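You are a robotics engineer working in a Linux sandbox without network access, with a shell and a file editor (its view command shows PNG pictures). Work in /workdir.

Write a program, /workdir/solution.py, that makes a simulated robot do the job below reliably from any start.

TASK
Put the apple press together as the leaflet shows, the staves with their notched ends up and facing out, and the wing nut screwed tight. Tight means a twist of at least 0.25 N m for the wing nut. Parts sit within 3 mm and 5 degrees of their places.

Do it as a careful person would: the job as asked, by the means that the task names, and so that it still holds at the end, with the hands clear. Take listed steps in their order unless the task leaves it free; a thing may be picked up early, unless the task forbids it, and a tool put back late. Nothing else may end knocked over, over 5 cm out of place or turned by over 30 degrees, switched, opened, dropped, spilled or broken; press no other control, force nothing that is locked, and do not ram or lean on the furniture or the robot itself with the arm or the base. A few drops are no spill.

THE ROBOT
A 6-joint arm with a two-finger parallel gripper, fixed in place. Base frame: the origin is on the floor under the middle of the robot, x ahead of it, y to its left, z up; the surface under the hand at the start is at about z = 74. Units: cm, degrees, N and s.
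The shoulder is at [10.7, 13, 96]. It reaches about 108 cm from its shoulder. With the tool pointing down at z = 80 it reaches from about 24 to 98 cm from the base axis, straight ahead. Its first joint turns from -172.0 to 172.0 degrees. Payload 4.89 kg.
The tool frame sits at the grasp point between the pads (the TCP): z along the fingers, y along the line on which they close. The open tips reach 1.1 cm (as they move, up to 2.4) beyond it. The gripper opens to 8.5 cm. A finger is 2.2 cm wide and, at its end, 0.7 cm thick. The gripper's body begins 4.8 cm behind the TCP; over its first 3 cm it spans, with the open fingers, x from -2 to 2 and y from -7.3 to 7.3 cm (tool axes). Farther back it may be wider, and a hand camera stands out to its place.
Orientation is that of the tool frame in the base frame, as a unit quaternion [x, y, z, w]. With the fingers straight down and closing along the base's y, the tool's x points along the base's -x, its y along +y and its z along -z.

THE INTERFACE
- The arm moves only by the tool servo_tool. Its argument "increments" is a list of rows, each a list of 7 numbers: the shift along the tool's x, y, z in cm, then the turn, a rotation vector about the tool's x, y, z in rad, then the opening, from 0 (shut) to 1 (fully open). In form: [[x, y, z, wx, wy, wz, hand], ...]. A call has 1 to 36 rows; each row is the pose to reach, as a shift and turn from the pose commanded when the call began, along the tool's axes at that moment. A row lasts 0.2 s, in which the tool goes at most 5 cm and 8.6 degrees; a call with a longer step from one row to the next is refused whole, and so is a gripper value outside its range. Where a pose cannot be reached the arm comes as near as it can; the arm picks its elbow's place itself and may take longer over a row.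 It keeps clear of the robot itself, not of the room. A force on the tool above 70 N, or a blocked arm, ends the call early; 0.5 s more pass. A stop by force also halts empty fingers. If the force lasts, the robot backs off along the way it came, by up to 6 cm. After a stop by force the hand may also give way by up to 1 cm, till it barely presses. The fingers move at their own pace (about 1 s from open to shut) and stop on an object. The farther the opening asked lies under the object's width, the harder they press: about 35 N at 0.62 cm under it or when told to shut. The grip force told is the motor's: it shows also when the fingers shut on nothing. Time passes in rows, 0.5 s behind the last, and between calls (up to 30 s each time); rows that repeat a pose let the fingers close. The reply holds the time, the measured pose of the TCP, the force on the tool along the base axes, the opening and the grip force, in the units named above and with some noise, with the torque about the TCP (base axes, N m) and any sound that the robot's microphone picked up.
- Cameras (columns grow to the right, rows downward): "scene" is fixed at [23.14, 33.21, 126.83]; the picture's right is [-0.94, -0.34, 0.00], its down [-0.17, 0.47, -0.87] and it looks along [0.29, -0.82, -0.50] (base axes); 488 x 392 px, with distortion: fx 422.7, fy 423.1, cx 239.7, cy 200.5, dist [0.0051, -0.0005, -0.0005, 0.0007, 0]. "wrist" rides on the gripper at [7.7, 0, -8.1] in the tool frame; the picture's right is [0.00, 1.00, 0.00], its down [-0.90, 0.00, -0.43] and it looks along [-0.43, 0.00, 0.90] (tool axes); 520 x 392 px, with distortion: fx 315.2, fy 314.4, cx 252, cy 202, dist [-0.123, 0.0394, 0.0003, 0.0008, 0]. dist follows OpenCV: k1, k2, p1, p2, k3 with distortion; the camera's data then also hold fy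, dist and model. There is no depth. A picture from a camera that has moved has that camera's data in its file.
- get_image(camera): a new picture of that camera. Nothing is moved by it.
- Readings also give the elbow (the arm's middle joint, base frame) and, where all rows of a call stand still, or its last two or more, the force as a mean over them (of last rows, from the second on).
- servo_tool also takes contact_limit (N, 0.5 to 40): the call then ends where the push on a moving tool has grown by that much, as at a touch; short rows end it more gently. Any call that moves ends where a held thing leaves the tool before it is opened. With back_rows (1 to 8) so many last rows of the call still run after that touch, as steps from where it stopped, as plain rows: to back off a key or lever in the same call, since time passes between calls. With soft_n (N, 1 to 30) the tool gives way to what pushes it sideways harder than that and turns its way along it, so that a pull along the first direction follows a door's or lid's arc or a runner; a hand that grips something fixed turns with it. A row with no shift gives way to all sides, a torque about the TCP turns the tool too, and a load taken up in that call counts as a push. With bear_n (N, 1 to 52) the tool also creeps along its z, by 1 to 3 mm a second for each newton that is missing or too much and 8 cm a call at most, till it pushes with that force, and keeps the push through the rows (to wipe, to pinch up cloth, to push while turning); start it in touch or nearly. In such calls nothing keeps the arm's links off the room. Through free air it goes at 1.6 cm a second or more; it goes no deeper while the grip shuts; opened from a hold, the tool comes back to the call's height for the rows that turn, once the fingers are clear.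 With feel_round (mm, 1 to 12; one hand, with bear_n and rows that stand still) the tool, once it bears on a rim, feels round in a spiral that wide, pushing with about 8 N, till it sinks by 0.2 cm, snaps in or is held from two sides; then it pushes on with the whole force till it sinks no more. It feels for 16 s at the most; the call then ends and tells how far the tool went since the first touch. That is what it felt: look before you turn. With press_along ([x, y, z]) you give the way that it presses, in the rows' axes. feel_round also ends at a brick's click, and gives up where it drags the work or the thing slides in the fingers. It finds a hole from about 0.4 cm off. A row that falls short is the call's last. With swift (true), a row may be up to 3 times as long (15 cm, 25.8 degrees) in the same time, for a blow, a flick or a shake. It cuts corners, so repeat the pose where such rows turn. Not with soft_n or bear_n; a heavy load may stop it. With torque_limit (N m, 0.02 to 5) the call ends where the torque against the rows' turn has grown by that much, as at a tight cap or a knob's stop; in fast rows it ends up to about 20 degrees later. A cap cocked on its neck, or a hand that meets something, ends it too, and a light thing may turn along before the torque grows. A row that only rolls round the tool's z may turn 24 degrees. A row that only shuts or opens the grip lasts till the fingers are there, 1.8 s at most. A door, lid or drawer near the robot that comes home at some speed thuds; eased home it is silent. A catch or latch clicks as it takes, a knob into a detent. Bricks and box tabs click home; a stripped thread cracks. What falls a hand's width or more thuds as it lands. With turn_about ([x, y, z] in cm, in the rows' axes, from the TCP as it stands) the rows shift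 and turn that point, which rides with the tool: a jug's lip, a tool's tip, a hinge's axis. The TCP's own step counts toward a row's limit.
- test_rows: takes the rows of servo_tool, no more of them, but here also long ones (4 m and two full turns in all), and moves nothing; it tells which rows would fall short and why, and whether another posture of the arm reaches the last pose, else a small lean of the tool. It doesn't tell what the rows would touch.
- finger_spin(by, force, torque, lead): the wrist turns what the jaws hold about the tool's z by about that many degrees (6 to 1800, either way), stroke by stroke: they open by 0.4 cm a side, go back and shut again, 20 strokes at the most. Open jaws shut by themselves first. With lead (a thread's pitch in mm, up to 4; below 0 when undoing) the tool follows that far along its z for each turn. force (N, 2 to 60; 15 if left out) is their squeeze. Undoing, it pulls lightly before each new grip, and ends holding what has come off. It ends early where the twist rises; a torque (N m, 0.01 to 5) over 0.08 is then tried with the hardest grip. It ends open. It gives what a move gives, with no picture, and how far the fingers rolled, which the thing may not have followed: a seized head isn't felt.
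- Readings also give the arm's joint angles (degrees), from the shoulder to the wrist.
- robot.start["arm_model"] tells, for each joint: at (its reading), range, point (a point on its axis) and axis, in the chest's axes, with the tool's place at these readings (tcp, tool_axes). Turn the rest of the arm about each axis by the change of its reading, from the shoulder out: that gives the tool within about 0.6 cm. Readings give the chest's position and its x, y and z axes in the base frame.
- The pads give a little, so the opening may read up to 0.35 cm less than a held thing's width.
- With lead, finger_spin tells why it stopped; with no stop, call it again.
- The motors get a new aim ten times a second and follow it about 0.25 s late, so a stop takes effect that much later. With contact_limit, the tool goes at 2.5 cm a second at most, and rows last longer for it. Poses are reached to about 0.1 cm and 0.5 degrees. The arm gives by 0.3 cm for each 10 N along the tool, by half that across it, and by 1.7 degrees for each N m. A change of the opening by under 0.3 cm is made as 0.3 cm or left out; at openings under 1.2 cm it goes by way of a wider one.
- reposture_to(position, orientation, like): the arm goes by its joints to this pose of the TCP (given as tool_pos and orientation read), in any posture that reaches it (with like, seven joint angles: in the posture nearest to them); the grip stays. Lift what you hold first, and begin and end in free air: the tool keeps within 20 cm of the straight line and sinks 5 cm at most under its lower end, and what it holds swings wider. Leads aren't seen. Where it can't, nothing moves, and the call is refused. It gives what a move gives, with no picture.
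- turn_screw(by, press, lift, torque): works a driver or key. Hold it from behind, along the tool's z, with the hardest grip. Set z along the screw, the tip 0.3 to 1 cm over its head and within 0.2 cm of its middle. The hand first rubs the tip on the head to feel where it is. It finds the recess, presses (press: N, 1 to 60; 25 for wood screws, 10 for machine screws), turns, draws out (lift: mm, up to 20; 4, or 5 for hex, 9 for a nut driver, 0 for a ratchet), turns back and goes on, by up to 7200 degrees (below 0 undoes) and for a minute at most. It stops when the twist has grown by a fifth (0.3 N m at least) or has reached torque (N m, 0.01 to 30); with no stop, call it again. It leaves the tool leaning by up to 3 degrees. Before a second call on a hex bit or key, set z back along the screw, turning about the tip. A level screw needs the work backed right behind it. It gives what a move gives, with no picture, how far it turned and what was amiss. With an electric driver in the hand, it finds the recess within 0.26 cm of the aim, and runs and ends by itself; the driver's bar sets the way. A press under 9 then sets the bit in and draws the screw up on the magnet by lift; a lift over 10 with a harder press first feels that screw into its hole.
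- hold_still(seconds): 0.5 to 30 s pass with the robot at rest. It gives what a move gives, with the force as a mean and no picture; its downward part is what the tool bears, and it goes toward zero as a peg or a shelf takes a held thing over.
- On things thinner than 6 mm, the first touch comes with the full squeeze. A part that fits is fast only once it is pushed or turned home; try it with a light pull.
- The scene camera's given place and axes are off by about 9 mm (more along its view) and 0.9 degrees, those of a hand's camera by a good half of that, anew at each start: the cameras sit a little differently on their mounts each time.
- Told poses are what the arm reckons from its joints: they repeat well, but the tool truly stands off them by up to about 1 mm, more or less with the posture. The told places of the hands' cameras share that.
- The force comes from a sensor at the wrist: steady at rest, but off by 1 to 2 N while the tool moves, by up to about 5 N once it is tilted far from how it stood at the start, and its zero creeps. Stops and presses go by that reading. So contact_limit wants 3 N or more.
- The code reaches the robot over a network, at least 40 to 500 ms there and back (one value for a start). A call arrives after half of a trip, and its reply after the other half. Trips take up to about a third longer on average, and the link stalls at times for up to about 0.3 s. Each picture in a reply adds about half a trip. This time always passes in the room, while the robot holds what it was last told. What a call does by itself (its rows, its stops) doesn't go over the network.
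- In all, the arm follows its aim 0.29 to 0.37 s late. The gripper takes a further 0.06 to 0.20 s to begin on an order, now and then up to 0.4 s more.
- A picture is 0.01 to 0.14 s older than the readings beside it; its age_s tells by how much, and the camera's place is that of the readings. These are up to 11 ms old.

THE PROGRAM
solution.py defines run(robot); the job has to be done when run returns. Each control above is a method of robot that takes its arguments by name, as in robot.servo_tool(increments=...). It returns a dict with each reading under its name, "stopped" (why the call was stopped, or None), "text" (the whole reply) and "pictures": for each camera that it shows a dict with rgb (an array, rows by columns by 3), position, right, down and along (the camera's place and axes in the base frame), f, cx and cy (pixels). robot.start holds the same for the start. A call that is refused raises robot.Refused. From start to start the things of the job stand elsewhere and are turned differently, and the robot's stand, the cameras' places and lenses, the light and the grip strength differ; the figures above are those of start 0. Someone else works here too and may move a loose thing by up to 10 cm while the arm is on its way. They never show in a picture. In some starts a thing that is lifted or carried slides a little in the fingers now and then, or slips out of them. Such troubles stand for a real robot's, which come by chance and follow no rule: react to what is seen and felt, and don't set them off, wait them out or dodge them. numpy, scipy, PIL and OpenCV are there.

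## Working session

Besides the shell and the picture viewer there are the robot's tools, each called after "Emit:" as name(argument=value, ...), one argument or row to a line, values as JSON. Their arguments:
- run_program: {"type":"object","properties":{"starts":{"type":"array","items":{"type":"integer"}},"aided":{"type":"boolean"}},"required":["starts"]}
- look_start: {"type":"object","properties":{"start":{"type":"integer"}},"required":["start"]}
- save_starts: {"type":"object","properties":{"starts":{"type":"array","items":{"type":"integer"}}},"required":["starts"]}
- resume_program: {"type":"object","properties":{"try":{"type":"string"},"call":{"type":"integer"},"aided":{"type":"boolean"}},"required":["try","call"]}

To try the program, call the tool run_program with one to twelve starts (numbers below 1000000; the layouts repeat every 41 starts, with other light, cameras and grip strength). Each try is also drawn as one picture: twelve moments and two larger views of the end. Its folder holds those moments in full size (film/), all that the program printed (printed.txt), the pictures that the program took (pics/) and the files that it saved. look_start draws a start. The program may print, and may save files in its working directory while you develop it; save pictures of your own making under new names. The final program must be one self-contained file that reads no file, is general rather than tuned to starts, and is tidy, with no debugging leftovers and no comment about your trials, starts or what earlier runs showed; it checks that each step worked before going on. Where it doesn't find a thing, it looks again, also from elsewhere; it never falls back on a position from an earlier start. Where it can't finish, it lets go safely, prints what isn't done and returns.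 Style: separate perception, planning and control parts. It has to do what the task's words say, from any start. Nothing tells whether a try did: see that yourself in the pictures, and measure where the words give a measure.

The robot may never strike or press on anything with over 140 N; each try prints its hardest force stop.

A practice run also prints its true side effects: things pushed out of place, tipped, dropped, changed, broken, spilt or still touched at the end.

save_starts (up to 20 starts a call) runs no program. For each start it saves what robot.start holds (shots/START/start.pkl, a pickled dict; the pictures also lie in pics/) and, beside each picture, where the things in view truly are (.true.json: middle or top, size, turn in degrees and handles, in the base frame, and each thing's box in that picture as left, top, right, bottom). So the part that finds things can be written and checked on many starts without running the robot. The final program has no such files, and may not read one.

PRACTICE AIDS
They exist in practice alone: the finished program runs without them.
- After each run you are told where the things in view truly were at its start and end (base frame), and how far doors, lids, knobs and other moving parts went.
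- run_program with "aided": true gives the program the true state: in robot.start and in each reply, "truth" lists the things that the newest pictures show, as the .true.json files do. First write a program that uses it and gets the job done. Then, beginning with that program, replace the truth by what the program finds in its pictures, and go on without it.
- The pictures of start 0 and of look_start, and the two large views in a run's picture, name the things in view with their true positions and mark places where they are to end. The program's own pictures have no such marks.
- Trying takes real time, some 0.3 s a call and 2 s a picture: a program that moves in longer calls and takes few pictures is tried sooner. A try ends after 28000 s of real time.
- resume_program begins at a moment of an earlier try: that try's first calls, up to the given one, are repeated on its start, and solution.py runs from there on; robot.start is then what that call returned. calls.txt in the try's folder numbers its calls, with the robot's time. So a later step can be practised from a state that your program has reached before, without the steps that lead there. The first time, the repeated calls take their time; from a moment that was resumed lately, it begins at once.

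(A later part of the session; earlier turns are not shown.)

```bash
cd /workdir/dev; sed -n 400,600p src/e_plan.py; cat src/f_arm.py
```

```text
    """Yields free paths for a load; one that hangs near the table's edge is drawn inward before it is raised."""
    ways = np.concatenate([np.zeros((1, 3)), *(circle(radius, count=16) for radius in (6, 12, 18, 24))])
    here, there = carry(start, held.middle), carry(goal, held.middle)
    ways = ways[np.linalg.norm(ways, axis=1) <= np.linalg.norm((there - here)[:2])]
    length = np.linalg.norm(ways, axis=1) + np.linalg.norm((here + ways - there)[:, :2], axis=1)
    cost = peril(here + ways, table) + length / 8
    for way, rise in itertools.product(ways[np.argsort(cost)[:min((cost < cost[0] - 2).sum(), 16)]], (1, 5)):
        top = raised(start, rise)
        leg = np.concatenate([straight(start, top, 3), straight(top, shift(*way) @ top, 3)])
        there_and_back = np.concatenate([start[None], leg, leg[::-1], start[None]])
        if passable(there_and_back, opening, things, held, 3.0):
            for path in itertools.islice(routes(leg[-1], goal, opening, things, held), 2):
                yield np.concatenate([leg, path])
            break
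    yield from routes(start, goal, opening, things, held)


def spots_for(shape, things, table, source, press):
    """Yields places with free table round them, each with its cost, the cheapest first.

    Good ones are in easy reach, well off the edge, and near to both a source and the press.
    """
    points = grid(np.arange(-20, 100, 3.0), np.arange(-90, 90, 3.0), [TABLE + 1]).reshape(-1, 3)
    points = points[(table.distance(points) < -shape.radius - 3) & (bearing(points) > -95)]
    low, high = room_at(points, things), room_at(points + 8 * UP, things)
    cost = ((np.linalg.norm((points - SHOULDER)[:, :2], axis=1) - 62) / 13) ** 2 + peril(points, table)
    cost += np.clip(14 - np.minimum(low + 4, high), 0, None) ** 2 / 20
    cost += np.linalg.norm(points - source, axis=1) / 15 + np.linalg.norm(points - press, axis=1) / 25
    cost[np.minimum(low, high) < shape.radius + 2] = np.inf
    least = cost.min(initial=np.inf)
    while np.isfinite(cost.min(initial=np.inf)):
        spot = points[cost.argmin()]
        yield spot, cost.min() - least
        cost[np.linalg.norm(points - spot, axis=1) < 9] = np.inf


def overhead(shape, place):
    """How far above its place a part hangs clear of the press."""
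    return max(HANDLING[shape].entry, TABLE + FLOOR + STAVE_HEIGHT - place[2, 3]) + 1.5


class Planner:
    """Plans the moves of parts of one shape toward their places."""

    def __init__(self, shape, places, things, table, shunned):
        self.shape, self.places, self.things, self.table, self.shunned = shape, places, things, table, shunned
        self.handling = HANDLING[shape]
        self.every = np.ones(len(self.handling.grasps), bool)

    def costs(self, pose, part, taking, rise, usable):
        others = [thing for thing in self.things if thing is not part]
        return grasp_costs(self.shape, pose, others, self.shunned, taking, rise, usable)

    def mounting(self, part):
        return [self.costs(place, part, False, overhead(self.shape, place), self.handling.final)
                for place in self.places]

    def cheapest(self, taking, targets, leaving, onward, final):
        """The move with the least cost of taking, leaving and going on from there."""
        total = taking.min(1) + np.min(leaving, 2) + np.reshape(onward, (-1, 1))
        target, k = np.unravel_index(total.argmin(), total.shape)
        start, end = self.handling.turns[taking[k].argmin()], self.handling.turns[leaving[target][k].argmin()]
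        grasp, entry = self.handling.grasps[k], self.handling.entry if final else 0.5
        return Move(grasp, start @ grasp.pose, targets[target] @ end @ inverse(start), entry, final, total.min())

    def direct(self, part):
        """The best way to take a part straight to one of the places."""
        taking = self.costs(part.pose, part, True, 2.5, self.handling.final)
        return self.cheapest(taking, self.places, self.mounting(part), 0, True)

    def stops(self, spots, tilts, part, usable, finishing):
        """Poses of rest on some spots, the cost of each grasp there, and that of going on from each."""
        span = 360 if tilts else 360 / len(self.handling.turns)
        poses = [flat(*spot[:2], heading, 0) @ resting(self.shape, tilt)
                 for spot, _ in spots for heading in np.arange(0, span, 20) for tilt in tilts or [np.eye(4)]]
        there = [self.costs(pose, part, True, 2.5, usable) for pose in poses]
        onward = np.minimum((np.min(there, 2) + finishing).min(1), 3 * EASY)
        return poses, there, onward + EASY / 2 + np.repeat([cost for _, cost in spots], len(poses) // len(spots))

    def detour(self, taking, part=None):
        """The best way, if there is one, to a free spot on the table from which the part can be taken anew.

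        The part is stood upright, or failing that laid down so that it can be stood up or mounted next.
        """
        others = [thing for thing in self.things if thing is not part]
        press = self.places[0][:3, 3]
        source = part.middle if part else press
        spots = list(itertools.islice(spots_for(self.shape, others, self.table, source, press), 12))
        if not spots or np.isinf(taking.min()):
            return []
        mounting, moves = np.min(self.mounting(part), (0, 2)), []
        usable = np.isfinite(taking.min(1)) | self.handling.final
        for first in range(0, len(spots), 3):
            moves.append(self.cheapest(taking, *self.stops(spots[first:first + 3], (), part, usable, mounting), False))
            if moves[-1].cost < 3 * EASY:
                break
        if self.handling.tilts and all(np.isinf(move.cost) for move in moves):
            _, there, onward = self.stops(spots[:1], (), part, self.every, mounting)
            finishing = np.minimum(mounting, (np.min(there, 2) + onward[:, None]).min(0))
            lying = self.stops(spots[:2], self.handling.tilts, part, self.every, finishing)
            moves.append(self.cheapest(taking, *lying, False))
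        return sorted([move for move in moves if np.isfinite(move.cost)], key=lambda move: move.cost)[:1]

    def fetch(self, parts):
        """The part that is best taken next, and its move."""
        options = [(part, self.direct(part)) for part in parts]
        for part, move in sorted(options, key=lambda option: option[1].cost):
            if min(option[1].cost for option in options) > EASY + (len(options) > len(parts)) * 2 * EASY:
                options += [(part, move) for move in self.shift_aside(part)]
        return min(options, key=lambda option: option[1].cost)

    def shift_aside(self, part):
        """The move, if there is one, that takes a part to a free spot."""
        roll = levelling(part)
        moves = self.detour(self.costs(part.pose @ roll, part, True, 2.5, self.every), part)
        return [turned(move, roll) for move in moves]

    def set_aside(self, move):
        """The move, if there is one, that puts the part in the hand down on the table."""
        taking = np.array([[0 if grasp is move.grasp else np.inf] for grasp in self.handling.grasps])
        return [other._replace(hold=move.hold, target=other.target @ other.hold @ inverse(move.hold))
                for other in self.detour(taking)]


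def ways_out(part, things, table):
    """The shifts along the table that a hemmed-in part has room for; first those that free it most."""
    cloud, every, found = shape_cloud(part.shape), np.ones(len(HANDLING[part.shape].grasps), bool), []
    for way in np.r_[circle(5, count=24), circle(10, count=24)]:
        poses = np.array([shift(*share * way) @ part.pose for share in np.linspace(0, 1, 9)])
        room = cloud.distance(poses, things)
        if room.min() > min(room[0] - 0.25, 0.5) and table.distance(part.middle + way) < -10:
            cost = grasp_costs(part.shape, poses[-1] @ levelling(part), things, (), True, 2.5, every).min()
            found.append((min(cost, 2 * EASY) - room[-1] - room.min() + peril(part.middle + way, table), way))
    return [way for _, way in sorted(found, key=lambda pair: pair[0])]


def pushes(part, things, table):
    """Yields the tool's poses before and after a push that slides a part out with the shut fingertips."""
    leans = [(0, 0), *itertools.product((15, 30, 45), range(0, 360, 30))]
    tools = np.concatenate([turn("z", toward) @ turn("x", 180 + lean) @ spins(30) for lean, toward in leans])
    tools = tools @ shift(z=-tip_reach(0))
    sag = -(tools[:, 2] @ np.c_[make_hand(0).corners, np.ones(len(make_hand(0).corners))].T).min(1)
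    skin = carry(part.pose, shape_cloud(part.shape).points).reshape(-1, 3) - part.middle
    for way in ways_out(part, things, table):
        ahead = unit(way)
        behind = -(skin @ ahead)[np.abs(skin @ np.cross(UP, ahead)) < 1.5].min() + 1.7
        starts = shift(*part.middle[:2] - behind * ahead[:2], max(part.middle[2] - 0.8, TABLE + 0.3)) @ tools
        starts[:, 2, 3] += sag
        starts = starts[starts[:, :3, 2] @ ahead > -0.2]
        cost, stroke = 1 + starts[:, 2, 2], way + ahead
        for share, back in [*itertools.product((0, 1), (0, 2, 4.5, STAND_OFF)), (0.25, 0), (0.5, 0), (0.75, 0)]:
            poses = shift(*share * stroke) @ starts @ shift(z=-back)
            joints, room, under = clearances(poses, 0, things, [part] * (share == 0))
            cost = cost + strain(joints) + np.clip(1 - room / 2, 0, 1) ** 2
            free = (room > 0.2) & (under > 0.15)
            starts, cost = starts[free], cost[free]
        if len(starts):
            yield starts[cost.argmin()], shift(*stroke) @ starts[cost.argmin()]


def like_turn(shape, pose, other):
    """The turn that leaves a shape looking the same and brings its pose nearest to another."""
    turns = HANDLING[shape].turns
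    turns = spins(1) if len(turns) > 2 else turns
    return turns[(pose @ turns * other)[:, :3, :3].sum((1, 2)).argmax()]


def adapted(move, part, planned):
    """The move for a part whose pose is now better known, with the hand as near as may be to the planned pose."""
    return turned(move, like_turn(part.shape, part.pose, planned @ inverse(move.hold)))
# =============================================================================
# Control: moving the arm and working the gripper
# =============================================================================


class Setback(Exception):
    """A step did not come off and may be tried again; where is the point about which to look first."""

    def __init__(self, reason, where=None):
        super().__init__(reason)
        self.where = where


class Lost(Setback):
    """The part whose turn it is has not been seen anywhere."""


class Arm:
    """The robot's arm.

    All rows count from the pose last commanded, which is not told; aim is the estimate of it.
    After a touch it is known only roughly, and each move through free air then improves it.
    """

    def __init__(self, robot):
        self.robot, self.reading, self.eye = robot, robot.start, Eye()
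        self.aim, self.jaws, self.samples, self.load = self.pose, WIDEST, 1, None

    @property
    def pose(self):
        return frame(Rotation.from_quat(self.reading["orientation"]).as_matrix(), self.reading["tool_pos"])

    @property
    def opening(self):
        return self.reading["opening"]

    def rows(self, poses):
        """The poses as rows of the servo; turns run on smoothly past half a circle."""
        rows, last = [], np.zeros(3)
        for pose in poses:
            twist = to_twist(inverse(self.aim) @ pose)
            other_way = twist[3:] * (1 - 2 * np.pi / max(np.linalg.norm(twist[3:]), 1e-9))
            last = min(twist[3:], other_way, key=lambda turning: np.linalg.norm(turning - last))
            rows.append([*map(float, twist[:3]), *map(float, last), self.jaws / WIDEST])
        return rows

    def follow(self, poses, **options):
        """Goes through the poses; returns why it was stopped, if it was."""
        for first in range(0, len(poses), 20):
            batch = poses[first:first + 20]
            try:
                self.reading = self.robot.servo_tool(increments=self.rows(batch), **options)
            except self.robot.Refused as refusal:
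                raise Setback(f"a move was refused: {refusal}") from refusal
            stopped, self.aim = self.reading["stopped"], batch[-1]
            if stopped or "bear_n" in options or "soft_n" in options:
                self.aim, self.samples = self.pose, 0
            self.mind_load()
            if stopped:
                return stopped
        return None

    def mind_load(self):
        if self.load and self.opening < 0.4 * self.load.width:
            load, self.load = self.load, None
            raise Setback(f"the {load.shape.name} slipped out of the fingers", carry(self.pose, load.middle))

    def fly(self, poses):
        """Goes through the poses in free air."""
        stopped = self.follow(poses)
        if stopped or gap(self.pose, poses[-1])[0] > 1.5:
            self.aim, self.samples = self.pose, 0
            self.rest()
            raise Setback(stopped or "the arm fell short of its way", self.pose[:3, 3])
        self.samples = min(self.samples + 1, 6)
        self.aim = between(self.aim, self.pose, 1 / self.samples)

    def can_follow(self, poses):
        picked = np.unique(np.linspace(0, len(poses) - 1, 30).astype(int))
        try:
            return "would fall short" not in self.robot.test_rows(increments=self.rows(poses[picked]))
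        except self.robot.Refused:
            return False

    def glide(self, pose, spacing=2.0):
        self.fly(straight(self.aim, pose, spacing))

    def feel_toward(self, pose, spacing, limit, **options):
        """Moves toward a pose until the push has grown by the limit; returns whether it was stopped."""
        return bool(self.follow(straight(self.aim, pose, spacing), contact_limit=limit, **options))

    def line_up(self, pose, point):
        """Goes to a pose, with a point that rides on the tool exactly over its place."""
        self.glide(pose, 0.5)
        for _ in range(3):
            error = carry(self.pose, point) - carry(pose, point)
            if np.hypot(*error[:2]) < 0.04:
                break
            self.aim = shift(*error) @ pose
            self.follow([pose])

    def roll(self, degrees, **options):
        """Turns about the tool's own axis."""
        angles = np.linspace(0, degrees, int(abs(degrees) / 20) + 2)[1:]
        return self.follow([self.aim @ turn("z", angle) for angle in angles], **options)

    def set_jaws(self, opening):
        self.jaws = float(np.clip(opening, 0, WIDEST))
        return self.follow([self.aim] * 2)

    def rest(self):
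        self.reading = self.robot.hold_still(seconds=1.0)
        self.mind_load()

    def picture(self):
        Picture.time = self.reading["t"]  #D
        data = self.robot.get_image(camera="wrist")["pictures"]["wrist"]
        return Picture(data, self.eye, self.pose, self.opening, self.load)
```

```bash
cd /workdir/dev; sed -n 1,290p src/g_job.py
```

```text
# =============================================================================
# The job
# =============================================================================

STEPS = [STRAINER, *[STAVE] * 8, HOOP, FOLLOWER, BLOCK, COLLAR, NUT]
SEATS = {STRAINER: FLOOR, HOOP: FLOOR + STAVE_SHOULDER, FOLLOWER: 5.4, BLOCK: 14.6, COLLAR: 17.0, NUT: THREAD_START}
NUT_SEAT = 18.2
TIGHT = 0.42
TRIES, SEARCHES = 14, 3

# The offsets at which a part is tried in its place; each LOOK begins with a new picture.
LOOK = np.zeros((1, 3))
PROBES = np.r_[LOOK, LOOK, circle(0.18, count=4)[[1, 3, 0, 2]], LOOK, circle(0.33, count=8)[[2, 6, 1, 5, 3, 7, 0, 4]]]

# From where to look at a point: degrees round from the robot's side, and degrees below level.
SIDES = ((-65, 62), (65, 62), (160, 75), (0, 45))
BASE_SIDES = ((-95, 70), (0, 50), (95, 70))
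SEARCH_SIDES = ((-40, 55), (40, 55), (-130, 72), (120, 72))


class Bench:
    """What stands where on the table, and the looking that keeps this true."""

    def __init__(self, arm):
        self.arm, self.base, self.table = arm, None, None
        self.mounted, self.loose, self.scenery, self.clutter = [], [], [], []

    def things(self, without=None):
        known = [self.base, *self.mounted, *self.loose, *self.scenery]
        return [thing for thing in known if thing and thing is not without]

    def obstacles(self, without=None):
        return self.things(without) + self.clutter

    def missing(self):
        """The shape of each part that is not accounted for."""
        known = [thing.shape for thing in [*self.mounted, *self.loose, self.arm.load] if thing]
        return [shape for k, shape in enumerate(STEPS) if STEPS[:k].count(shape) >= known.count(shape)]

    def places(self, shape):
        """The poses on the press that a part of this shape can be put to."""
        if shape is NUT:
            return raised(self.base.pose, SEATS[NUT]) @ spins(30)[:6]
        if shape is not STAVE:
            return [raised(self.base.pose, SEATS[shape]) @ turn("z", 90)]
        pockets = self.base.pose @ spins(45) @ shift(STAVE_MIDDLE, 0, FLOOR)
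        pockets = np.array([pose for pose in pockets if all(gap(pose, part.pose)[0] > 1 for part in self.mounted)])
        room = np.min([shape_cloud(STAVE).distance(raised(pockets, height), self.loose) for height in (0, 8)], 0)
        return pockets[room > 0.3] if (room > 0.3).any() else pockets

    def built_up(self, shape):
        """The fixed things, with the press as it will stand by the time the last part of a shape is taken."""
        last = len(STEPS) - 1 - STEPS[::-1].index(shape)
        later = [Thing(kind, place) for kind in set(STEPS[len(self.mounted):last]) for place in self.places(kind)]
        return [self.base, *self.mounted, *later, *self.scenery, *self.clutter]

    def travel(self, goal, opening=None):
        """Takes the hand to a pose by a free route; returns whether there was one."""
        arm = self.arm
        opening = None if arm.load else opening
        task = arm.aim, goal, max(arm.opening, opening or 0), self.obstacles()
        for path in itertools.islice(carries(*task, arm.load, self.table) if arm.load else routes(*task), 5):
            log("NOTE path refused", arm.robot.test_rows(increments=arm.rows(path[np.unique(np.linspace(0, len(path) - 1, 30).astype(int))]))["text"][:300]) if arm.load and not arm.can_follow(path) else 0  #D
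            if arm.can_follow(path):
                arm.jaws = opening or arm.jaws
                arm.fly(path)
                return True
        return False

    def look_at(self, point, distance, side, dip):
        for view in views_near(point, distance, bearing(point) + side, dip)[:8]:
            if self.travel(view, WIDEST):
                return [self.arm.picture()]
        return []

    def look_round(self, point, distance, sides=SIDES):
        point = np.r_[point[:2], TABLE + 3]
        return [picture for side, dip in sides for picture in self.look_at(point, distance, side, dip)]

    def survey(self, middle):
        """Looks over the whole table about a bearing, and finds all things; returns whether the base is among them."""
        arm, pictures = self.arm, []
        arm.glide(aloft(arm.aim, 114), 4)
        for side in (0, 45, -45):
            pictures += [arm.picture() for view in survey_views(middle + side) if self.travel(view, WIDEST)]
            arm.eye.learn_told(pictures)
            arm.eye.balance(pictures)
            if self.meet_base(pictures):
                break
        else:
            return False
        volume = Volume(pictures, *AREA)
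        self.scenery += find(HOLDER, volume, pictures, self.things())
        for shape in LOOKS:
            if shape in STEPS:
                self.loose += find(shape, volume, pictures, self.things(), STEPS.count(shape))
        self.table = table_in(pictures)
        self.search(self.base.middle)
        self.clutter = [Thing(Clutter(pictures, self.things(), self.table), np.eye(4))]
        return True

    def meet_base(self, pictures):
        """Finds the base, adds close pictures of it, and by them finds how the camera sits on the hand."""
        volume = Volume(pictures, *AREA, cell=1.0)
        for pose in volume.candidates(BASE, resting(BASE), ALL_WAYS, 2):
            self.base, self.arm.eye.mount = Thing(BASE, pose), self.arm.eye.told
            fit(self.base, in_view(self.base, pictures), reaches=(14, 10, 6, 4, 3), calibrate=True)
            self.scenery = find(LEAFLET, volume, pictures, [self.base], least=0.2)
            centre = carry(self.base.pose, 5 * UP)
            close = [picture for side, dip in BASE_SIDES for picture in self.look_at(centre, 33, side, dip)]
            pictures[:0] = close
            fit(self.base, in_view(self.base, pictures), reaches=(12, 8, 5, 3), calibrate=True)
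            self.base = best_fit(BASE, self.base.pose @ spins(45), close, reaches=(3, 2))[0]
            share = fit(self.base, in_view(self.base, pictures), reaches=(3, 2, 2), calibrate=True)
            log("base %.2f" % share)  #D
            if share > 0.5:
                return True
        return False

    def follow_base(self):
        """Finds the base again; what is mounted goes with it."""
        pictures, base = self.look_round(self.base.pose[:3, 3], 40), self.base
        volume = Volume(pictures, base.middle[:2] - 30, base.middle[:2] + 30)
        starts = [base.pose]
        for pose in volume.candidates(BASE, resting(BASE), ALL_WAYS, 1):
            starts += list(best_fit(BASE, [pose], pictures, reaches=(10, 6, 3))[0].pose @ spins(45))
        seen = best_fit(BASE, starts, pictures, self.scenery, (6, 3, 2))[0]
        for _ in range(2):
            change = seen.pose @ inverse(base.pose)
            for thing in [base, *self.mounted]:
                thing.pose = change @ thing.pose
            fit(seen, pictures or [self.arm.picture()], reaches=(3, 2), others=self.things(base))
        log("  base again", base.pose[:2, 3], heading_of(base.pose))  #D
        return pictures

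    def take_stock(self, point, pictures):
        """Strikes off the parts that the pictures don't show where they were, and hunts for all missing ones."""
        near = [part for part in self.loose if np.linalg.norm((part.middle - point)[:2]) < 28]
        gone = [part for part in near if belied(part, pictures, self.things(part), 0.45)]
        self.loose = [part for part in self.loose if part not in gone]
        for shape in self.missing() if pictures else ():
            keep("hunt", shape, pictures, self.things(), point)  #D
            part = Hunt(shape, pictures, self.things(), point, self.clutter).result(self.places(shape))
            if part and part.askew:
                closer = self.look_round(part.middle, 28 + max(part.middle[2] - TABLE - 3, 0))
                keep("hunt", shape, closer + pictures, self.things(), part.middle)  #D
                part = Hunt(shape, closer + pictures, self.things(), part.middle, self.clutter).result([part.pose])
                part = None if not closer or part and belied(part, closer, self.things(), 0.4) else part
            if part and self.table.distance(part.middle) < 0:
                log("  found", shape.name, true_near(part))  #D
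                (self.mounted if self.in_place(part) else self.loose).append(part)

    def in_place(self, part):
        """Whether a part whose turn it is sits in a place on the press."""
        if part.shape is NUT or part.shape is not STEPS[len(self.mounted)]:
            return False
        gaps = [gap(place @ like_turn(part.shape, place, part.pose), part.pose) for place in self.places(part.shape)]
        return any(distance < 0.25 and angle < 3 for distance, angle in gaps)

    def review(self, point):
        """Brings the knowledge of things about a point up to date."""
        if np.linalg.norm((point - self.base.middle)[:2]) < 18:
            self.take_stock(point, self.follow_base())
        else:
            self.take_stock(point, self.look_round(point, 42))

    def search(self, point, shapes=STEPS):
        """Looks about a point in ever wider rings, for as long as a part of these shapes is missing."""
        for spot in point + np.r_[np.zeros((1, 3)), circle(28, count=6), circle(56, count=12)]:
            if set(self.missing()) & set(shapes) and self.table.distance(spot) < 0:
                self.take_stock(spot, self.look_round(spot, 48, SEARCH_SIDES))

    def confirm(self, part, pictures):
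        """Whether the last picture shows the part about where it was; all of them then refine its pose."""
        look, others, shape = LOOKS[part.shape], self.things(part), part.shape
        if part.askew:
            seen = best_fit(shape, [part.pose], part.askew + pictures, others, (3, 2), part.play)[0]
            share = 1 - belied(seen, pictures[-1:], others, 0.35)
        else:
            poses = [spun(part.pose, shape, degrees) for degrees in look.spins]
            seen, share = best_fit(shape, poses, pictures[-1:], others, look.reaches)
            if len(pictures) > 1 and np.linalg.norm(seen.middle - part.middle) < 0.5:
                seen = best_fit(shape, [part.pose, seen.pose], pictures, others, (3, 2))[0]
        log("  confirm %.2f" % share, off(part.pose, seen.pose))  #D
        if share > 0.42:
            part.pose = seen.pose
        else:  #D
            overlay("%04d_lost" % self.arm.reading["t"], pictures[-1], [seen], others=others)  #D
        return share > 0.42

    def sight_base(self, picture):
        """The change of pose that takes the base to where the picture shows it."""
        seen, others = Thing(BASE, self.base.pose), self.things(self.base)
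        fit(seen, [picture], UNMOVED, others=others)
        log("  base", off(self.base.pose, seen.pose)[[0, 1, 5]])  #D
        overlay("%04d_base" % picture.time, picture, [seen], others=others)  #D
        if gap(seen.pose, self.base.pose)[0] > 0.4 or belied(seen, [picture], others, 0.25):
            raise Setback("the base is not where it was", self.base.middle)
        return seen.pose @ inverse(self.base.pose)


class Job:
    """The steps of the leaflet, each tried again until it is seen and felt to have worked."""

    def __init__(self, robot):
        self.robot, self.arm = robot, Arm(robot)
        self.bench = Bench(self.arm)
        self.move, self.shunned, self.doubts = None, [], []

    def planner(self, shape):
        return Planner(shape, self.bench.places(shape), self.bench.obstacles(), self.bench.table, self.shunned)

    def options(self, parts, foresight):
        """Yields the moves that could come next, the most urgent first.

        With foresight, parts that the growing press would cut off are fetched nearer.  Then comes the best
        move for one of the parts whose turn it is, and last the moves that clear their neighbours away.
        """
        for part in self.bench.loose if foresight else ():
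            if cut_off(part, self.bench.built_up(part.shape)):
                log("NOTE cut off", part.shape.name)  #D
                yield from ((part, move) for move in self.planner(part.shape).shift_aside(part))
        part, move = self.planner(parts[0].shape).fetch(parts)
        if np.isfinite(move.cost):
            yield part, move
        for part, other in itertools.product(parts, self.bench.loose):
            if other not in parts and shape_cloud(part.shape).distance(part.pose[None], [other])[0] < FAR:
                yield from ((other, move) for move in self.planner(other.shape).shift_aside(other))

    def choose(self, parts, foresight):
        """The next part to take and a move for it that has a free route, or None."""
        bench = self.bench
        for _ in range(6):
            part, move = next(self.options(parts, foresight), (None, None))
            if not part:
                break
            log(part.shape.name, part.middle, "cost %.1f" % move.cost, move.final, "lean %.0f" % (180 - lean_of(part.pose @ move.hold)))  #D
            start = raised(part.pose, 2.5) @ move.hold
            goal = raised(move.target, self.height_over(part.shape, move)) @ move.hold
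            held = Thing(part.shape, inverse(move.hold))
            if next(routes(start, goal, move.grasp.width, bench.obstacles(part), held), None) is not None:
                return part, move
            self.shunned += [part.pose @ move.hold, move.target @ move.hold]
        return None

    def nudge(self, parts):
        """Slides one of the parts, none of which can be gripped where it lies, to where it has more room."""
        arm, bench = self.arm, self.bench
        arm.set_jaws(0)
        for part in parts:
            for start, end in itertools.islice(pushes(part, bench.obstacles(part), bench.table), 4):
                if bench.travel(start @ shift(z=-STAND_OFF)):
                    log("NOTE nudge", part.shape.name, part.middle, (end - start)[:3, 3], start[:3, 2])  #D
                    bench.loose.remove(part)
                    if not arm.feel_toward(start, 0.5, 5):
                        arm.feel_toward(end, 0.5, 5)
                    say(arm, "pushed %s" % off(end, arm.pose))  #D
                    arm.glide(between(arm.aim, start, 0.05) @ shift(z=-STAND_OFF))
                    return bench.review(part.middle + (end - start)[:3, 3])
        raise Setback(f"found no way to move the {parts[0].shape.name}", parts[0].middle)

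    @staticmethod
    def height_over(shape, move):
        return overhead(shape, move.target) if move.final else 2.0

    def approach(self, part, move):
        """Brings the open hand round a part, looking twice on the way; returns the move as it is then."""
        arm, planned, pictures = self.arm, part.pose @ move.hold, []
        for back in (4.0, 0.0):
            pictures.append(arm.picture())
            if not self.bench.confirm(part, pictures):
                self.bench.loose.remove(part)
                raise Setback(f"the {part.shape.name} is not where it was", part.middle)
            move = adapted(move, part, planned)
            goal = part.pose @ move.hold
            if gap(planned, goal)[0] > 1.0 or gap(planned, goal)[1] > 10:
                raise Setback(f"the {part.shape.name} stands otherwise than was thought")
            if arm.feel_toward(goal @ shift(z=-back), 0.5, 6) and gap(arm.pose, goal)[0] > 0.35:
                raise Setback(f"the hand met something on its way to the {part.shape.name}", part.middle)
        return move

    def take(self, part, move):
        """Grips a part and lifts it."""
        arm, planned, jaws = self.arm, part.pose @ move.hold, jaws_round(move.grasp, True)
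        clear = planned @ shift(z=-STAND_OFF)
        if not self.bench.travel(clear, jaws):
            self.shunned.append(planned)
            raise Setback(f"found no way to the {part.shape.name}")
        try:
            move = self.approach(part, move)
```

```bash
cd /workdir/dev; sed -n 290,560p src/g_job.py; cat build.py go.sh x_common.py; cat t35.py
```

```text
            move = self.approach(part, move)
            slack = to_twist(inverse(arm.pose) @ part.pose @ move.hold) * [1, 0, 1, 0, 1, 0]
            arm.set_jaws(0)
            say(arm, "shut")  #D
            if abs(arm.opening - move.grasp.width) > 0.5:
                arm.set_jaws(jaws)
                raise Setback(f"the fingers did not close squarely on the {part.shape.name}", part.middle)
        except Setback:
            self.shunned.append(planned)
            arm.glide(clear)
            raise
        self.bench.loose.remove(part)
        self.move, arm.load = move, Load(part.shape, from_twist(slack) @ inverse(move.hold), arm.opening)
        sabotage(self, "lift")  #D
        arm.glide(raised(arm.aim, 2.5), 1.0)

    def bring(self, move, doubt):
        """Carries the load to just above its target, looking at both; returns the tool's pose for the target."""
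        arm, bench, load = self.arm, self.bench, self.arm.load
        height = self.height_over(load.shape, move)
        if not bench.travel(raised(move.target, height) @ inverse(load.pose)):
            self.shunned.append(move.target @ move.hold)
            raise Setback(f"found no way to carry the {load.shape.name}")
        sabotage(self, "over")  #D
        picture = arm.picture()
        keep("held", load.shape, [picture], bench.things(), load.pose)  #D
        if move.final and load.shape is STAVE and load.turn_round(picture, bench.things()):
            self.move = move._replace(hold=inverse(load.pose))
            raise Setback("the stave was taken the wrong way round")
        share = load.follow(picture, bench.things(), doubt)
        if not move.final:
            return move.target @ inverse(load.pose)
        if share < 0.2:
            raise Setback(f"the {load.shape.name} is not in the fingers as it was taken")
        change = bench.sight_base(picture)
        if height > move.entry + 2:
            arm.glide(raised(move.target, move.entry + 1.5) @ inverse(load.pose))
            change = bench.sight_base(arm.picture())
        return change @ move.target @ inverse(load.pose)

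    def lower(self, goal, entry, pushes=4):
        """Lowers the load by touch toward a goal, a little harder after each stop; returns how far short it ends."""
        arm, stops = self.arm, 0
        arm.line_up(raised(goal, entry + 0.6), arm.load.pose[:3, 3])
        short, unloaded = entry + 0.6, arm.reading["contact_force"][2]
        while stops < pushes and short > -1.2:
            if short > entry - 0.5 > 0.3:
                stopped = arm.feel_toward(raised(arm.aim, entry - 0.8 - short), 0.2, 4 + 3 * stops)
            elif short > 1.2:
                stopped = arm.feel_toward(raised(arm.aim, 0.6 - short), 0.5, 7 + 2 * stops)
            else:
                stopped = arm.feel_toward(raised(arm.aim, -1.5 - short), 0.2, 5 + 2 * stops)
            short, stops = arm.pose[2, 3] - goal[2, 3], stops + stopped
            say(arm, "down %s" % loc(goal @ arm.load.pose, arm.pose @ arm.load.pose))  #D
            if stopped and short < 0.3 or arm.reading["contact_force"][2] > unloaded + 12:
                break
        return short

    def seat(self, move):
        """Lowers the load into its place; where it lands on a rim, looks again and feels round for the way in."""
        arm, name = self.arm, self.arm.load.shape.name
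        for k, offset in enumerate(PROBES):
            if not offset.any():
                goal = self.bring(move, float(k == 0))
            short = self.lower(shift(*move.target[:3, :3] @ offset) @ goal, move.entry, 2 if offset.any() else 4)
            log("   seat %d short %.2f" % (k, short), "err", (inverse(flat(0, 0, heading_of(goal), 0))[:3, :3] @ off(goal @ arm.load.pose, arm.pose @ arm.load.pose)[:3])[:2])  #D
            if -1.0 < short < min(0.55 * move.entry, 0.8):
                return
            arm.glide(raised(arm.pose, move.entry + 0.8 - short), 1.0)
        self.shunned.append(move.target @ move.hold)
        raise Setback(f"the {name} would not go into its place", self.bench.base.middle)

    def release(self, move):
        """Lets go of the load and draws the hand back; returns the part."""
        arm = self.arm
        part, arm.load = Thing(arm.load.shape, move.target), None
        (self.bench.mounted if move.final else self.bench.loose).append(part)
        arm.set_jaws(jaws_round(move.grasp, False))
        arm.glide(arm.aim @ shift(z=-STAND_OFF))
        return part

    def put_down(self, move):
        """Sets the load down on the table."""
        self.lower(self.bring(move, 1), move.entry)
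        part = self.release(move)
        if lean_of(part.pose) > 1:
            self.bench.loose.remove(part)
            self.bench.review(part.middle)

    def put_on(self, move):
        """Puts the load on the press, and looks whether it stays there."""
        arm, bench = self.arm, self.bench
        self.seat(move)
        part = self.release(move)
        picture = arm.picture()
        overlay("%04d_left" % picture.time, picture, [part], others=bench.things(part))  #D
        if belied(part, [picture], bench.things(part), 0.2):
            bench.mounted.remove(part)
            bench.review(part.middle)
            if part.shape in bench.missing():
                bench.mounted.append(part)

    def screw_on(self, move):
        """Sets the nut on the spindle and turns it, stroke by stroke, until it is tight."""
        arm, bench = self.arm, self.bench
        targets = move.target @ spins(10)
        roll = joints_for(targets @ inverse(arm.load.pose))[:, 5]
        self.seat(move._replace(target=targets[np.nan_to_num(np.abs(roll + 155), nan=360).argmin()]))
        turned, stroke, tight = 0, 250, False
        for _ in range(30):
            start = arm.pose
            stopped = arm.roll(stroke, bear_n=4, soft_n=2, torque_limit=0.2)
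            turned += wrap(heading_of(start) - heading_of(arm.pose) - stroke / 2) + stroke / 2
            say(arm, "turn %.0f %s %s" % (turned, off(start, arm.pose)[:3], arm.reading["wrist_torque"]))  #D
            if arm.load:
                top = arm.pose[2, 3] + PITCH * turned / 360
                self.try_thread(turned if stopped else 0)
            if stopped and (tight := self.tighten()):
                break
            depth, stroke = min(0.15 + PITCH * turned / 360, THREAD_START - NUT_SEAT), 180
            self.regrip((start[:2, 3] + arm.pose[:2, 3]) / 2, top - depth)
        arm.set_jaws(NUT_SPAN + 1.4)
        arm.glide(raised(arm.aim, STAND_OFF))
        if not tight:
            raise Setback("the wing nut does not get tight", bench.base.middle)
        log("   tight after", turned)  #D
        if abs(0.15 + PITCH * turned / 360 - (THREAD_START - NUT_SEAT)) > 0.3:
            self.doubts.append("The wing nut got tight at another height than that of its seat.")
        bench.mounted.append(Thing(NUT, flat(*bench.base.pose[:2, 3], heading_of(arm.pose) + 90, TABLE + NUT_SEAT)))

    def try_thread(self, bound_after):
        """Pulls lightly at the nut, which is no load any more if the thread holds it.

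        A nut that bound after so many degrees of its first stroke sits cocked, and is first turned back.
        """
        arm = self.arm
        if bound_after:
            arm.roll(-bound_after - 20, soft_n=2)
        seated = arm.pose
        if not arm.feel_toward(raised(seated, 0.9), 0.1, 8):
            raise Setback("the wing nut did not take the thread")
        say(arm, "pull %s" % off(seated, arm.pose))  #D
        arm.load = None
        arm.glide(seated)

    def regrip(self, centre, height):
        """Lets go of the nut and takes it again half a turn back, if the wrist has room for that."""
        arm = self.arm
        upright = flat(*centre, heading_of(arm.pose), height) @ turn("x", 180)
        back = 180 if arm.reading["joint angles"][-1] > 15 else 0
        arm.set_jaws(NUT_SPAN + 1.4)
        arm.fly([upright @ turn("z", -angle) for angle in range(0, back + 1, 20)])
        arm.set_jaws(0)

    def tighten(self):
        """Turns on in small steps; returns whether the twist has become enough."""
        for _ in range(10):
            self.arm.roll(3)
            log("   twist", self.arm.reading["wrist_torque"])  #D
            if self.arm.reading["wrist_torque"][2] > TIGHT:
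                return True
        return False

    def empty_hand(self):
        """Sets a load that could not be mounted down on a free spot, if there is a way to one."""
        load = self.arm.load
        for move in self.planner(load.shape).set_aside(self.move):
            if self.bench.travel(raised(move.target, self.height_over(load.shape, move)) @ inverse(load.pose)):
                return self.put_down(move)
        self.bench.review(self.put_straight_down())

    def put_straight_down(self):
        """Sets the load on whatever is under it; returns where that is."""
        arm = self.arm
        arm.feel_toward(raised(arm.aim, TABLE - arm.aim[2, 3]), 0.5, 6)
        part = self.release(self.move._replace(target=arm.pose @ arm.load.pose, final=False))
        self.bench.loose.remove(part)
        return part.middle

    def advance(self, shape, foresight):
        """Makes the next move toward mounting a part of a shape."""
        if self.arm.load:
            self.empty_hand()
        parts = [part for part in self.bench.loose if part.shape is shape]
        if not parts:
            raise Lost(f"the {shape.name} is nowhere to be seen", self.bench.base.middle)
        choice = self.choose(parts, foresight)
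        if not choice:
            self.nudge(parts)
            return
        self.take(*choice)
        if not self.move.final:
            self.put_down(self.move)
        elif shape is NUT:
            self.screw_on(self.move)
        else:
            self.put_on(self.move)

    def mount(self, shape):
        """Gets one more part of a shape onto the press; returns whether it is there."""
        bench, count, where, searches = self.bench, len(self.bench.mounted), None, 0
        self.shunned = []
        for attempt in range(TRIES):
            try:
                if where is not None:
                    point, where = where, None
                    bench.review(point)
                    bench.search(point, [shape])
                if len(bench.mounted) == count:
                    self.advance(shape, attempt < 3)
            except Setback as setback:
                print(f"Setback: {setback}")
                where, searches = setback.where, searches + isinstance(setback, Lost)
                say(self.arm, "at %s" % self.arm.pose[:3, 3])  #D
            if len(bench.mounted) > count or searches == SEARCHES:
                break
        return len(bench.mounted) > count

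    def assemble(self):
        """Does the steps in their order, as far as they can be done."""
        bench = self.bench
        if bench.base:  #D
            bench.survey = lambda middle: True  #D
        if not bench.survey(bearing(aim_of(self.robot.start["pictures"]["scene"]))):
            raise Setback("the base of the press was not found")
        while len(bench.mounted) < len(STEPS):
            shape = STEPS[len(bench.mounted)]
            save_state(self)  #D
            if not self.mount(shape):
                raise Setback(f"the {shape.name} could not be mounted")

    def finish(self):
        """Leaves the hand empty and clear of the press, and looks at the result."""
        bench = self.bench
        for let_go in (self.empty_hand, self.put_straight_down):
            try:
                if self.arm.load:
                    let_go()
            except Setback as setback:
                print(f"Setback: {setback}")
        if bench.mounted:
            pictures = bench.look_round(bench.base.pose[:3, 3], 45, SIDES[:2])
            self.doubts += [f"The {part.shape.name} is not seen in its place." for part in bench.mounted
                            if belied(part, pictures, bench.things(part), 0.15)]

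    def report(self):
        left = ", ".join(shape.name for shape in STEPS[len(self.bench.mounted):])
        lines = self.doubts + ([f"Not mounted: {left}."] if left else [])
        return "\n".join(lines) or "The press is put together and its wing nut is tight."


def run(robot):
    robot = Counted(robot)  #D
    job = Job(robot)
    resume(job)  #D
    for stage in (job.assemble, job.finish):
        try:
            stage()
        except Exception as error:  # whatever ends the work, the hand is still to be emptied and drawn back
            print(f"Stopped: {error}")
            __import__("traceback").print_exc(file=__import__("sys").stdout)  #D
    print(job.report())
"""usage: build.py [--final] [extra dev files]"""
import glob,sys
final='--final' in sys.argv
files=sorted(glob.glob('/workdir/dev/src/*.py'))+[a for a in sys.argv[1:] if a!='--final']
parts=[open(f).read().rstrip('\n') for f in files]
text='\n\n\n'.join(parts)+'\n'
if final: text=''.join(l for l in text.splitlines(True) if not l.rstrip().endswith('#D'))
open('/workdir/solution.py','w').write(text)
#!/bin/bash
# go.sh RESUME_PATH|- 'RATE dict'
cd /workdir/dev
if [ "$1" = "-" ]; then R=None; else R="'/workdir/runs/$1'"; fi
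sed -i "s|^RESUME=.*|RESUME=$R|" x_common.py; sed -i '$ d' x_common.py; echo "RATE=$2" >> x_common.py
python3 build.py x_common.py; python3 -c "import ast;ast.parse(open('/workdir/solution.py').read())"; tail -2 x_common.py | cut -c1-80
import pickle,time
np.set_printoptions(precision=2,suppress=True,linewidth=170)
import builtins,glob,os
def print(*a,**k):
    if not os.getcwd().startswith('/workdir/dev'):
        with open('log.txt','a') as f: builtins.print(*a,file=f)
        if not str(a[0]).startswith(('Setback','Stopped','The ','Not m')): return
    builtins.print(*a,**k)
log=print
def overlay(name,pic,things,held=(),others=(),k=2):
    E=[Edges(pic,t,2,others,False) for t in things]+[Edges(pic,t,2,others,True) for t in held]
    im=cv2.resize(pic.raw[:,:,::-1].copy(),None,fx=k,fy=k,interpolation=cv2.INTER_CUBIC)
    for e in E:
        if not len(e.points): continue
        for p,r,w in zip(pic.lens(carry(e.view(),e.points)),np.abs(e.misfit()),e.weight):
            cv2.circle(im,tuple(np.round(((p+.5)*k-.5)*8).astype(int).tolist()),8,(0,255,0) if r<1 and w>.5 else (255,0,255),-1,cv2.LINE_AA,3)
    cv2.imwrite(name+'.jpg',im)
def off(a,b):
    d=inverse(a)@b; t=to_twist(d); return np.r_[b[:3,3]-a[:3,3],np.degrees(a[:3,:3]@t[3:])]
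def loc(a,b):
    t=to_twist(inverse(a)@b); return np.r_[t[:3],np.degrees(t[3:])]
def say(arm,tag):
    r=arm.reading; print('  ',tag,'t',r['t'],'STOP' if 'as much as was asked' in (r['stopped'] or '') else r['stopped'] or '',r['contact_force'],r['opening'],r.get('sound',''))
SHAPES={s.name:s for s in (BASE,STAVE,STRAINER,HOOP,FOLLOWER,BLOCK,COLLAR,NUT,LEAFLET,HOLDER)}
class Counted:
    def __init__(s,robot): s.r,s.n,s.start,s.Refused=robot,0,robot.start,robot.Refused
    def __getattr__(s,k):
        def f(**a):
            s.n+=1
            if k=='servo_tool' and FUSE[0] is not None:
                rows=a['increments']
                if 'contact_limit' in a or rows[0][6]>0: FUSE[0]=None
                elif len(rows)<=FUSE[0]: FUSE[0]-=len(rows)
                else:
                    n=FUSE[0]; FUSE[0]=None; s.n+=1
                    rows=[list(r) for r in rows[:n+3]]; rows+=[list(rows[-1])]*(n+3-len(rows))
                    for r in rows[n:]: r[6]=min(1,(FUSE[1]+2.0)/8.5)
                    s.r.servo_tool(increments=rows)
                    r=dict(s.r.servo_tool(increments=[[0]*7]*3)); r['stopped']='SABOTAGE'; print('SABOTAGE',FUSE[2],np.array(r['tool_pos'])); return r
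            r=getattr(s.r,k)(**a)
            if k=='get_image' and 'truth' in r: TRUTH.append(r['truth']); del TRUTH[:-4]
            return r
        return f
FUSE=[None,0,'']; TRUTH=[]
def true_near(thing):
    T=[t for L in TRUTH for t in L if thing.shape.name in str(t.get('name',''))and 'holder' not in t['name']]
    c=[np.array(t.get('centre',t.get('middle'))) for t in T]
    return 'off %.2f'%min([np.linalg.norm(x-thing.middle) for x in c]+[99])
def save_state(job):
    b,a=job.bench,job.arm
    pack=lambda L:[(t.shape.name,t.pose) for t in L]
    pickle.dump(dict(base=b.base.pose,mounted=pack(b.mounted),loose=pack(b.loose),scenery=pack(b.scenery),told=a.eye.told,mount=a.eye.mount,grey=a.eye.grey,aim=a.aim,jaws=a.jaws,n=a.robot.n,
        table=b.table.corners,clutter=b.clutter[0].shape.__dict__),open('state_%d.pkl'%a.robot.n,'wb'))
    print('STATE',a.robot.n,'t',a.reading['t'])
def load_state(job,path):
    d=pickle.load(open(path,'rb')); b,a=job.bench,job.arm
    un=lambda L:[Thing(SHAPES[n],p) for n,p in L]
    b.base=Thing(BASE,d['base']); b.mounted,b.loose,b.scenery=un(d['mounted']),un(d['loose']),un(d['scenery']); b.table=Solid(d['table'])
    a.eye.mount,a.eye.grey,a.aim,a.jaws=d['mount'],d['grey'],d['aim'],d['jaws']
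    a.eye.told=d.get('told',CAMERA_MOUNT)
    if hasattr(a.robot,'n'): a.robot.n=d['n']
    c=Clutter.__new__(Clutter); c.__dict__.update(d['clutter']); b.clutter=[Thing(c,np.eye(4))]
RESUME=None
def resume(job):
    a=job.arm
    if RESUME or a.reading['t']>30:
        path=RESUME or min(sorted(glob.glob('/workdir/runs/0[3-9]*/state_*.pkl')),key=lambda f:sum(gap(pickle.load(open(f,'rb'))['aim'],a.pose)*np.array([1,.1])).round(2))
        print('resumed',path); load_state(job,path); job.robot.start=dict(job.robot.start,pictures={'scene':dict(position=[0,0,100],along=[1,0,-1])})
        if gap(a.aim,a.pose)[0]>.5: a.aim,a.samples,a.jaws=a.pose,0,0.0
        if 'lay' in RATE:
            shape=STEPS[len(job.bench.mounted)]; part=[p for p in job.bench.loose if p.shape is shape][0]; pl=job.planner(shape); roll=levelling(part)
            taking=pl.costs(part.pose@roll,part,True,2.5,pl.every); others=job.bench.obstacles(part)
            spots=list(itertools.islice(spots_for(shape,others,job.bench.table,part.middle,job.bench.base.middle),2))
            poses,there,_=pl.stops(spots,[turn(*RATE['lay'])],part,pl.every,np.zeros(len(pl.every)))
            job.take(part,turned(pl.cheapest(taking,poses,there,0,False),roll)); job.put_down(job.move)
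KEPT=[0]
def keep(tag,shape,pictures,things,extra):
    KEPT[0]+=1
    P=[dict({k:v for k,v in p.__dict__.items() if k not in('maps','eye','load','raw')},png=cv2.imencode('.png',p.raw)[1],load=p.load and (p.load.shape.name,p.load.pose)) for p in pictures]
    if P: pickle.dump(dict(shape=shape.name,pictures=P,told=pictures[0].eye.told,mount=pictures[0].eye.mount,grey=pictures[0].eye.grey,things=[(t.shape.name,t.pose) for t in things],extra=extra),open('%s_%04d_%d.pkl'%(tag,Picture.time,KEPT[0]),'wb'))
def unkeep(path):
    d=pickle.load(open(path,'rb')); eye=Eye(); eye.mount,eye.grey=d['mount'],d['grey']; eye.told=d.get('told',CAMERA_MOUNT); P=[]
    for q in d['pictures']:
        p=Picture.__new__(Picture); p.__dict__.update(q); p.eye,p.maps,p.raw=eye,{},cv2.imdecode(q['png'],1); p.time=0
        if 'tool' in q: p.told=q['tool']@CAMERA_MOUNT
        p.load=q['load'] and Thing(SHAPES[q['load'][0]],q['load'][1]); P.append(p)
    return SHAPES[d['shape']],P,[Thing(SHAPES[n],p) for n,p in d['things']],d['extra']
RATE={}
DROPS={}
def sabotage(job,when):
    a=job.arm; k=len(job.bench.mounted)
    if when!='lift' or not RATE or DROPS.get(k,0)>=RATE.get('most',1): return
    rng=np.random.default_rng([int(abs(a.robot.start['tool_pos'][0])*1000),int(a.reading['t']*10)])
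    if rng.random()<RATE.get(a.load.shape.name,RATE['*']): FUSE[:]=int(rng.integers(*RATE['rows'])),a.load.width,a.load.shape.name; DROPS[k]=DROPS.get(k,0)+1
RATE={}
"""replay of the calibration with errors put into the told mount: t35.py N SCALE RUN..."""
import sys,json,os,io,contextlib
exec(open('off.py').read())
def load(run):
    D=[]
    for f in sorted(glob.glob('/workdir/runs/'+run+'/pics/*_wrist.png'))[1:13]:
        d=json.load(open(f[:-4]+'.json')); d['rgb']=cv2.imread(f)[:,:,::-1].copy(); D.append(d)
    return D
def tw(m): t=to_twist(inverse(CAMERA_MOUNT)@m); return np.r_[t[:3],np.degrees(t[3:])]
def calib(D,off,extra):
    job=Job(Fake()); b=job.bench; eye=job.arm.eye
    P=[Picture(d,eye,None,8.5) for d in D]
    for p in P: p.reading=p.told@inverse(CAMERA_MOUNT@off); p.told=p.told@extra
    eye.learn_told(P[:9]); eye.balance(P[:9])
    it=itertools.cycle(P[9:]); b.travel=lambda *a:True; job.arm.picture=lambda:next(it); pics=P[:9]
    with contextlib.redirect_stdout(io.StringIO()) as f: ok=b.meet_base(pics)
    m=np.sum([Edges(p,Thing(PAD_MARKS,np.eye(4)),3,held=True).agreement() for p in pics[:3]],0)
    return ok,f.getvalue().replace('\n',' '),eye.mount,b.base.pose,m[0]/m[1]
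def one(run):
    D=load(run); off=shift(z=1.0) if run.endswith('t80') else np.eye(4); rng=np.random.default_rng(int(run.split('start')[1]))
    ok,s,m0,b0,mk=calib(D,off,np.eye(4)); out=['%s %s %s marks %.2f %s %s'%(run,ok,s,mk,tw(m0),b0[:2,3])]
    for k in range(int(sys.argv[1])):
        e=float(sys.argv[2])*rng.normal(size=6)*[.35,.35,.7,*np.radians([.35]*3)]
        told=m0@from_twist(e)
        ok,s,m,b1,mk=calib(D,off,inverse(CAMERA_MOUNT@off)@told); d=gap(m0,m)
        out.append('   err %s %s %s marks %.2f -> %.2f cm %.2f deg base %.2f %s'%(np.r_[e[:3],np.degrees(e[3:])],ok,s,mk,*d,gap(b0,b1)[0],'BAD' if d[0]>.1 else ''))
    print('\n'.join(out),flush=True)
if __name__=='__main__':
    from multiprocessing import Pool
    Pool(2).map(one,sys.argv[3:],1)
```

```bash
cd /workdir/dev; cat /tmp/rep.py; ls ../runs | tail -30; grep -h "^base" ../runs/0[34]*/log.txt | sort | uniq -c | head -30
```

```text
import glob
F={f:open(f).read() for f in glob.glob('/workdir/dev/src/*.py')}
def rep(a,b,n=1):
    hits=[f for f in F if a in F[f]]
    assert len(hits)==1 and F[hits[0]].count(a)==n,(a,hits)
    F[hits[0]]=F[hits[0]].replace(a,b)
def done():
    for f in F: open(f,'w').write(F[f])
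044_start57
044_start58
044_start59
044_start60
044_start61
044_start62
045_start57
046_start57
046_start65
046_start66
046_start67
046_start71
046_start72
046_start73
046_start76
046_start78
046_start79
046_start80
046_start84
047_start57
047_start65
047_start67
047_start71
047_start72
047_start76
047_start80
047_start84
051_start234567
051_start57
051_start80
      5 base 0.87
      1 base 0.88
      8 base 0.91
      4 base 0.92
     10 base 0.93
      3 base 0.94
      1 base 0.95
```

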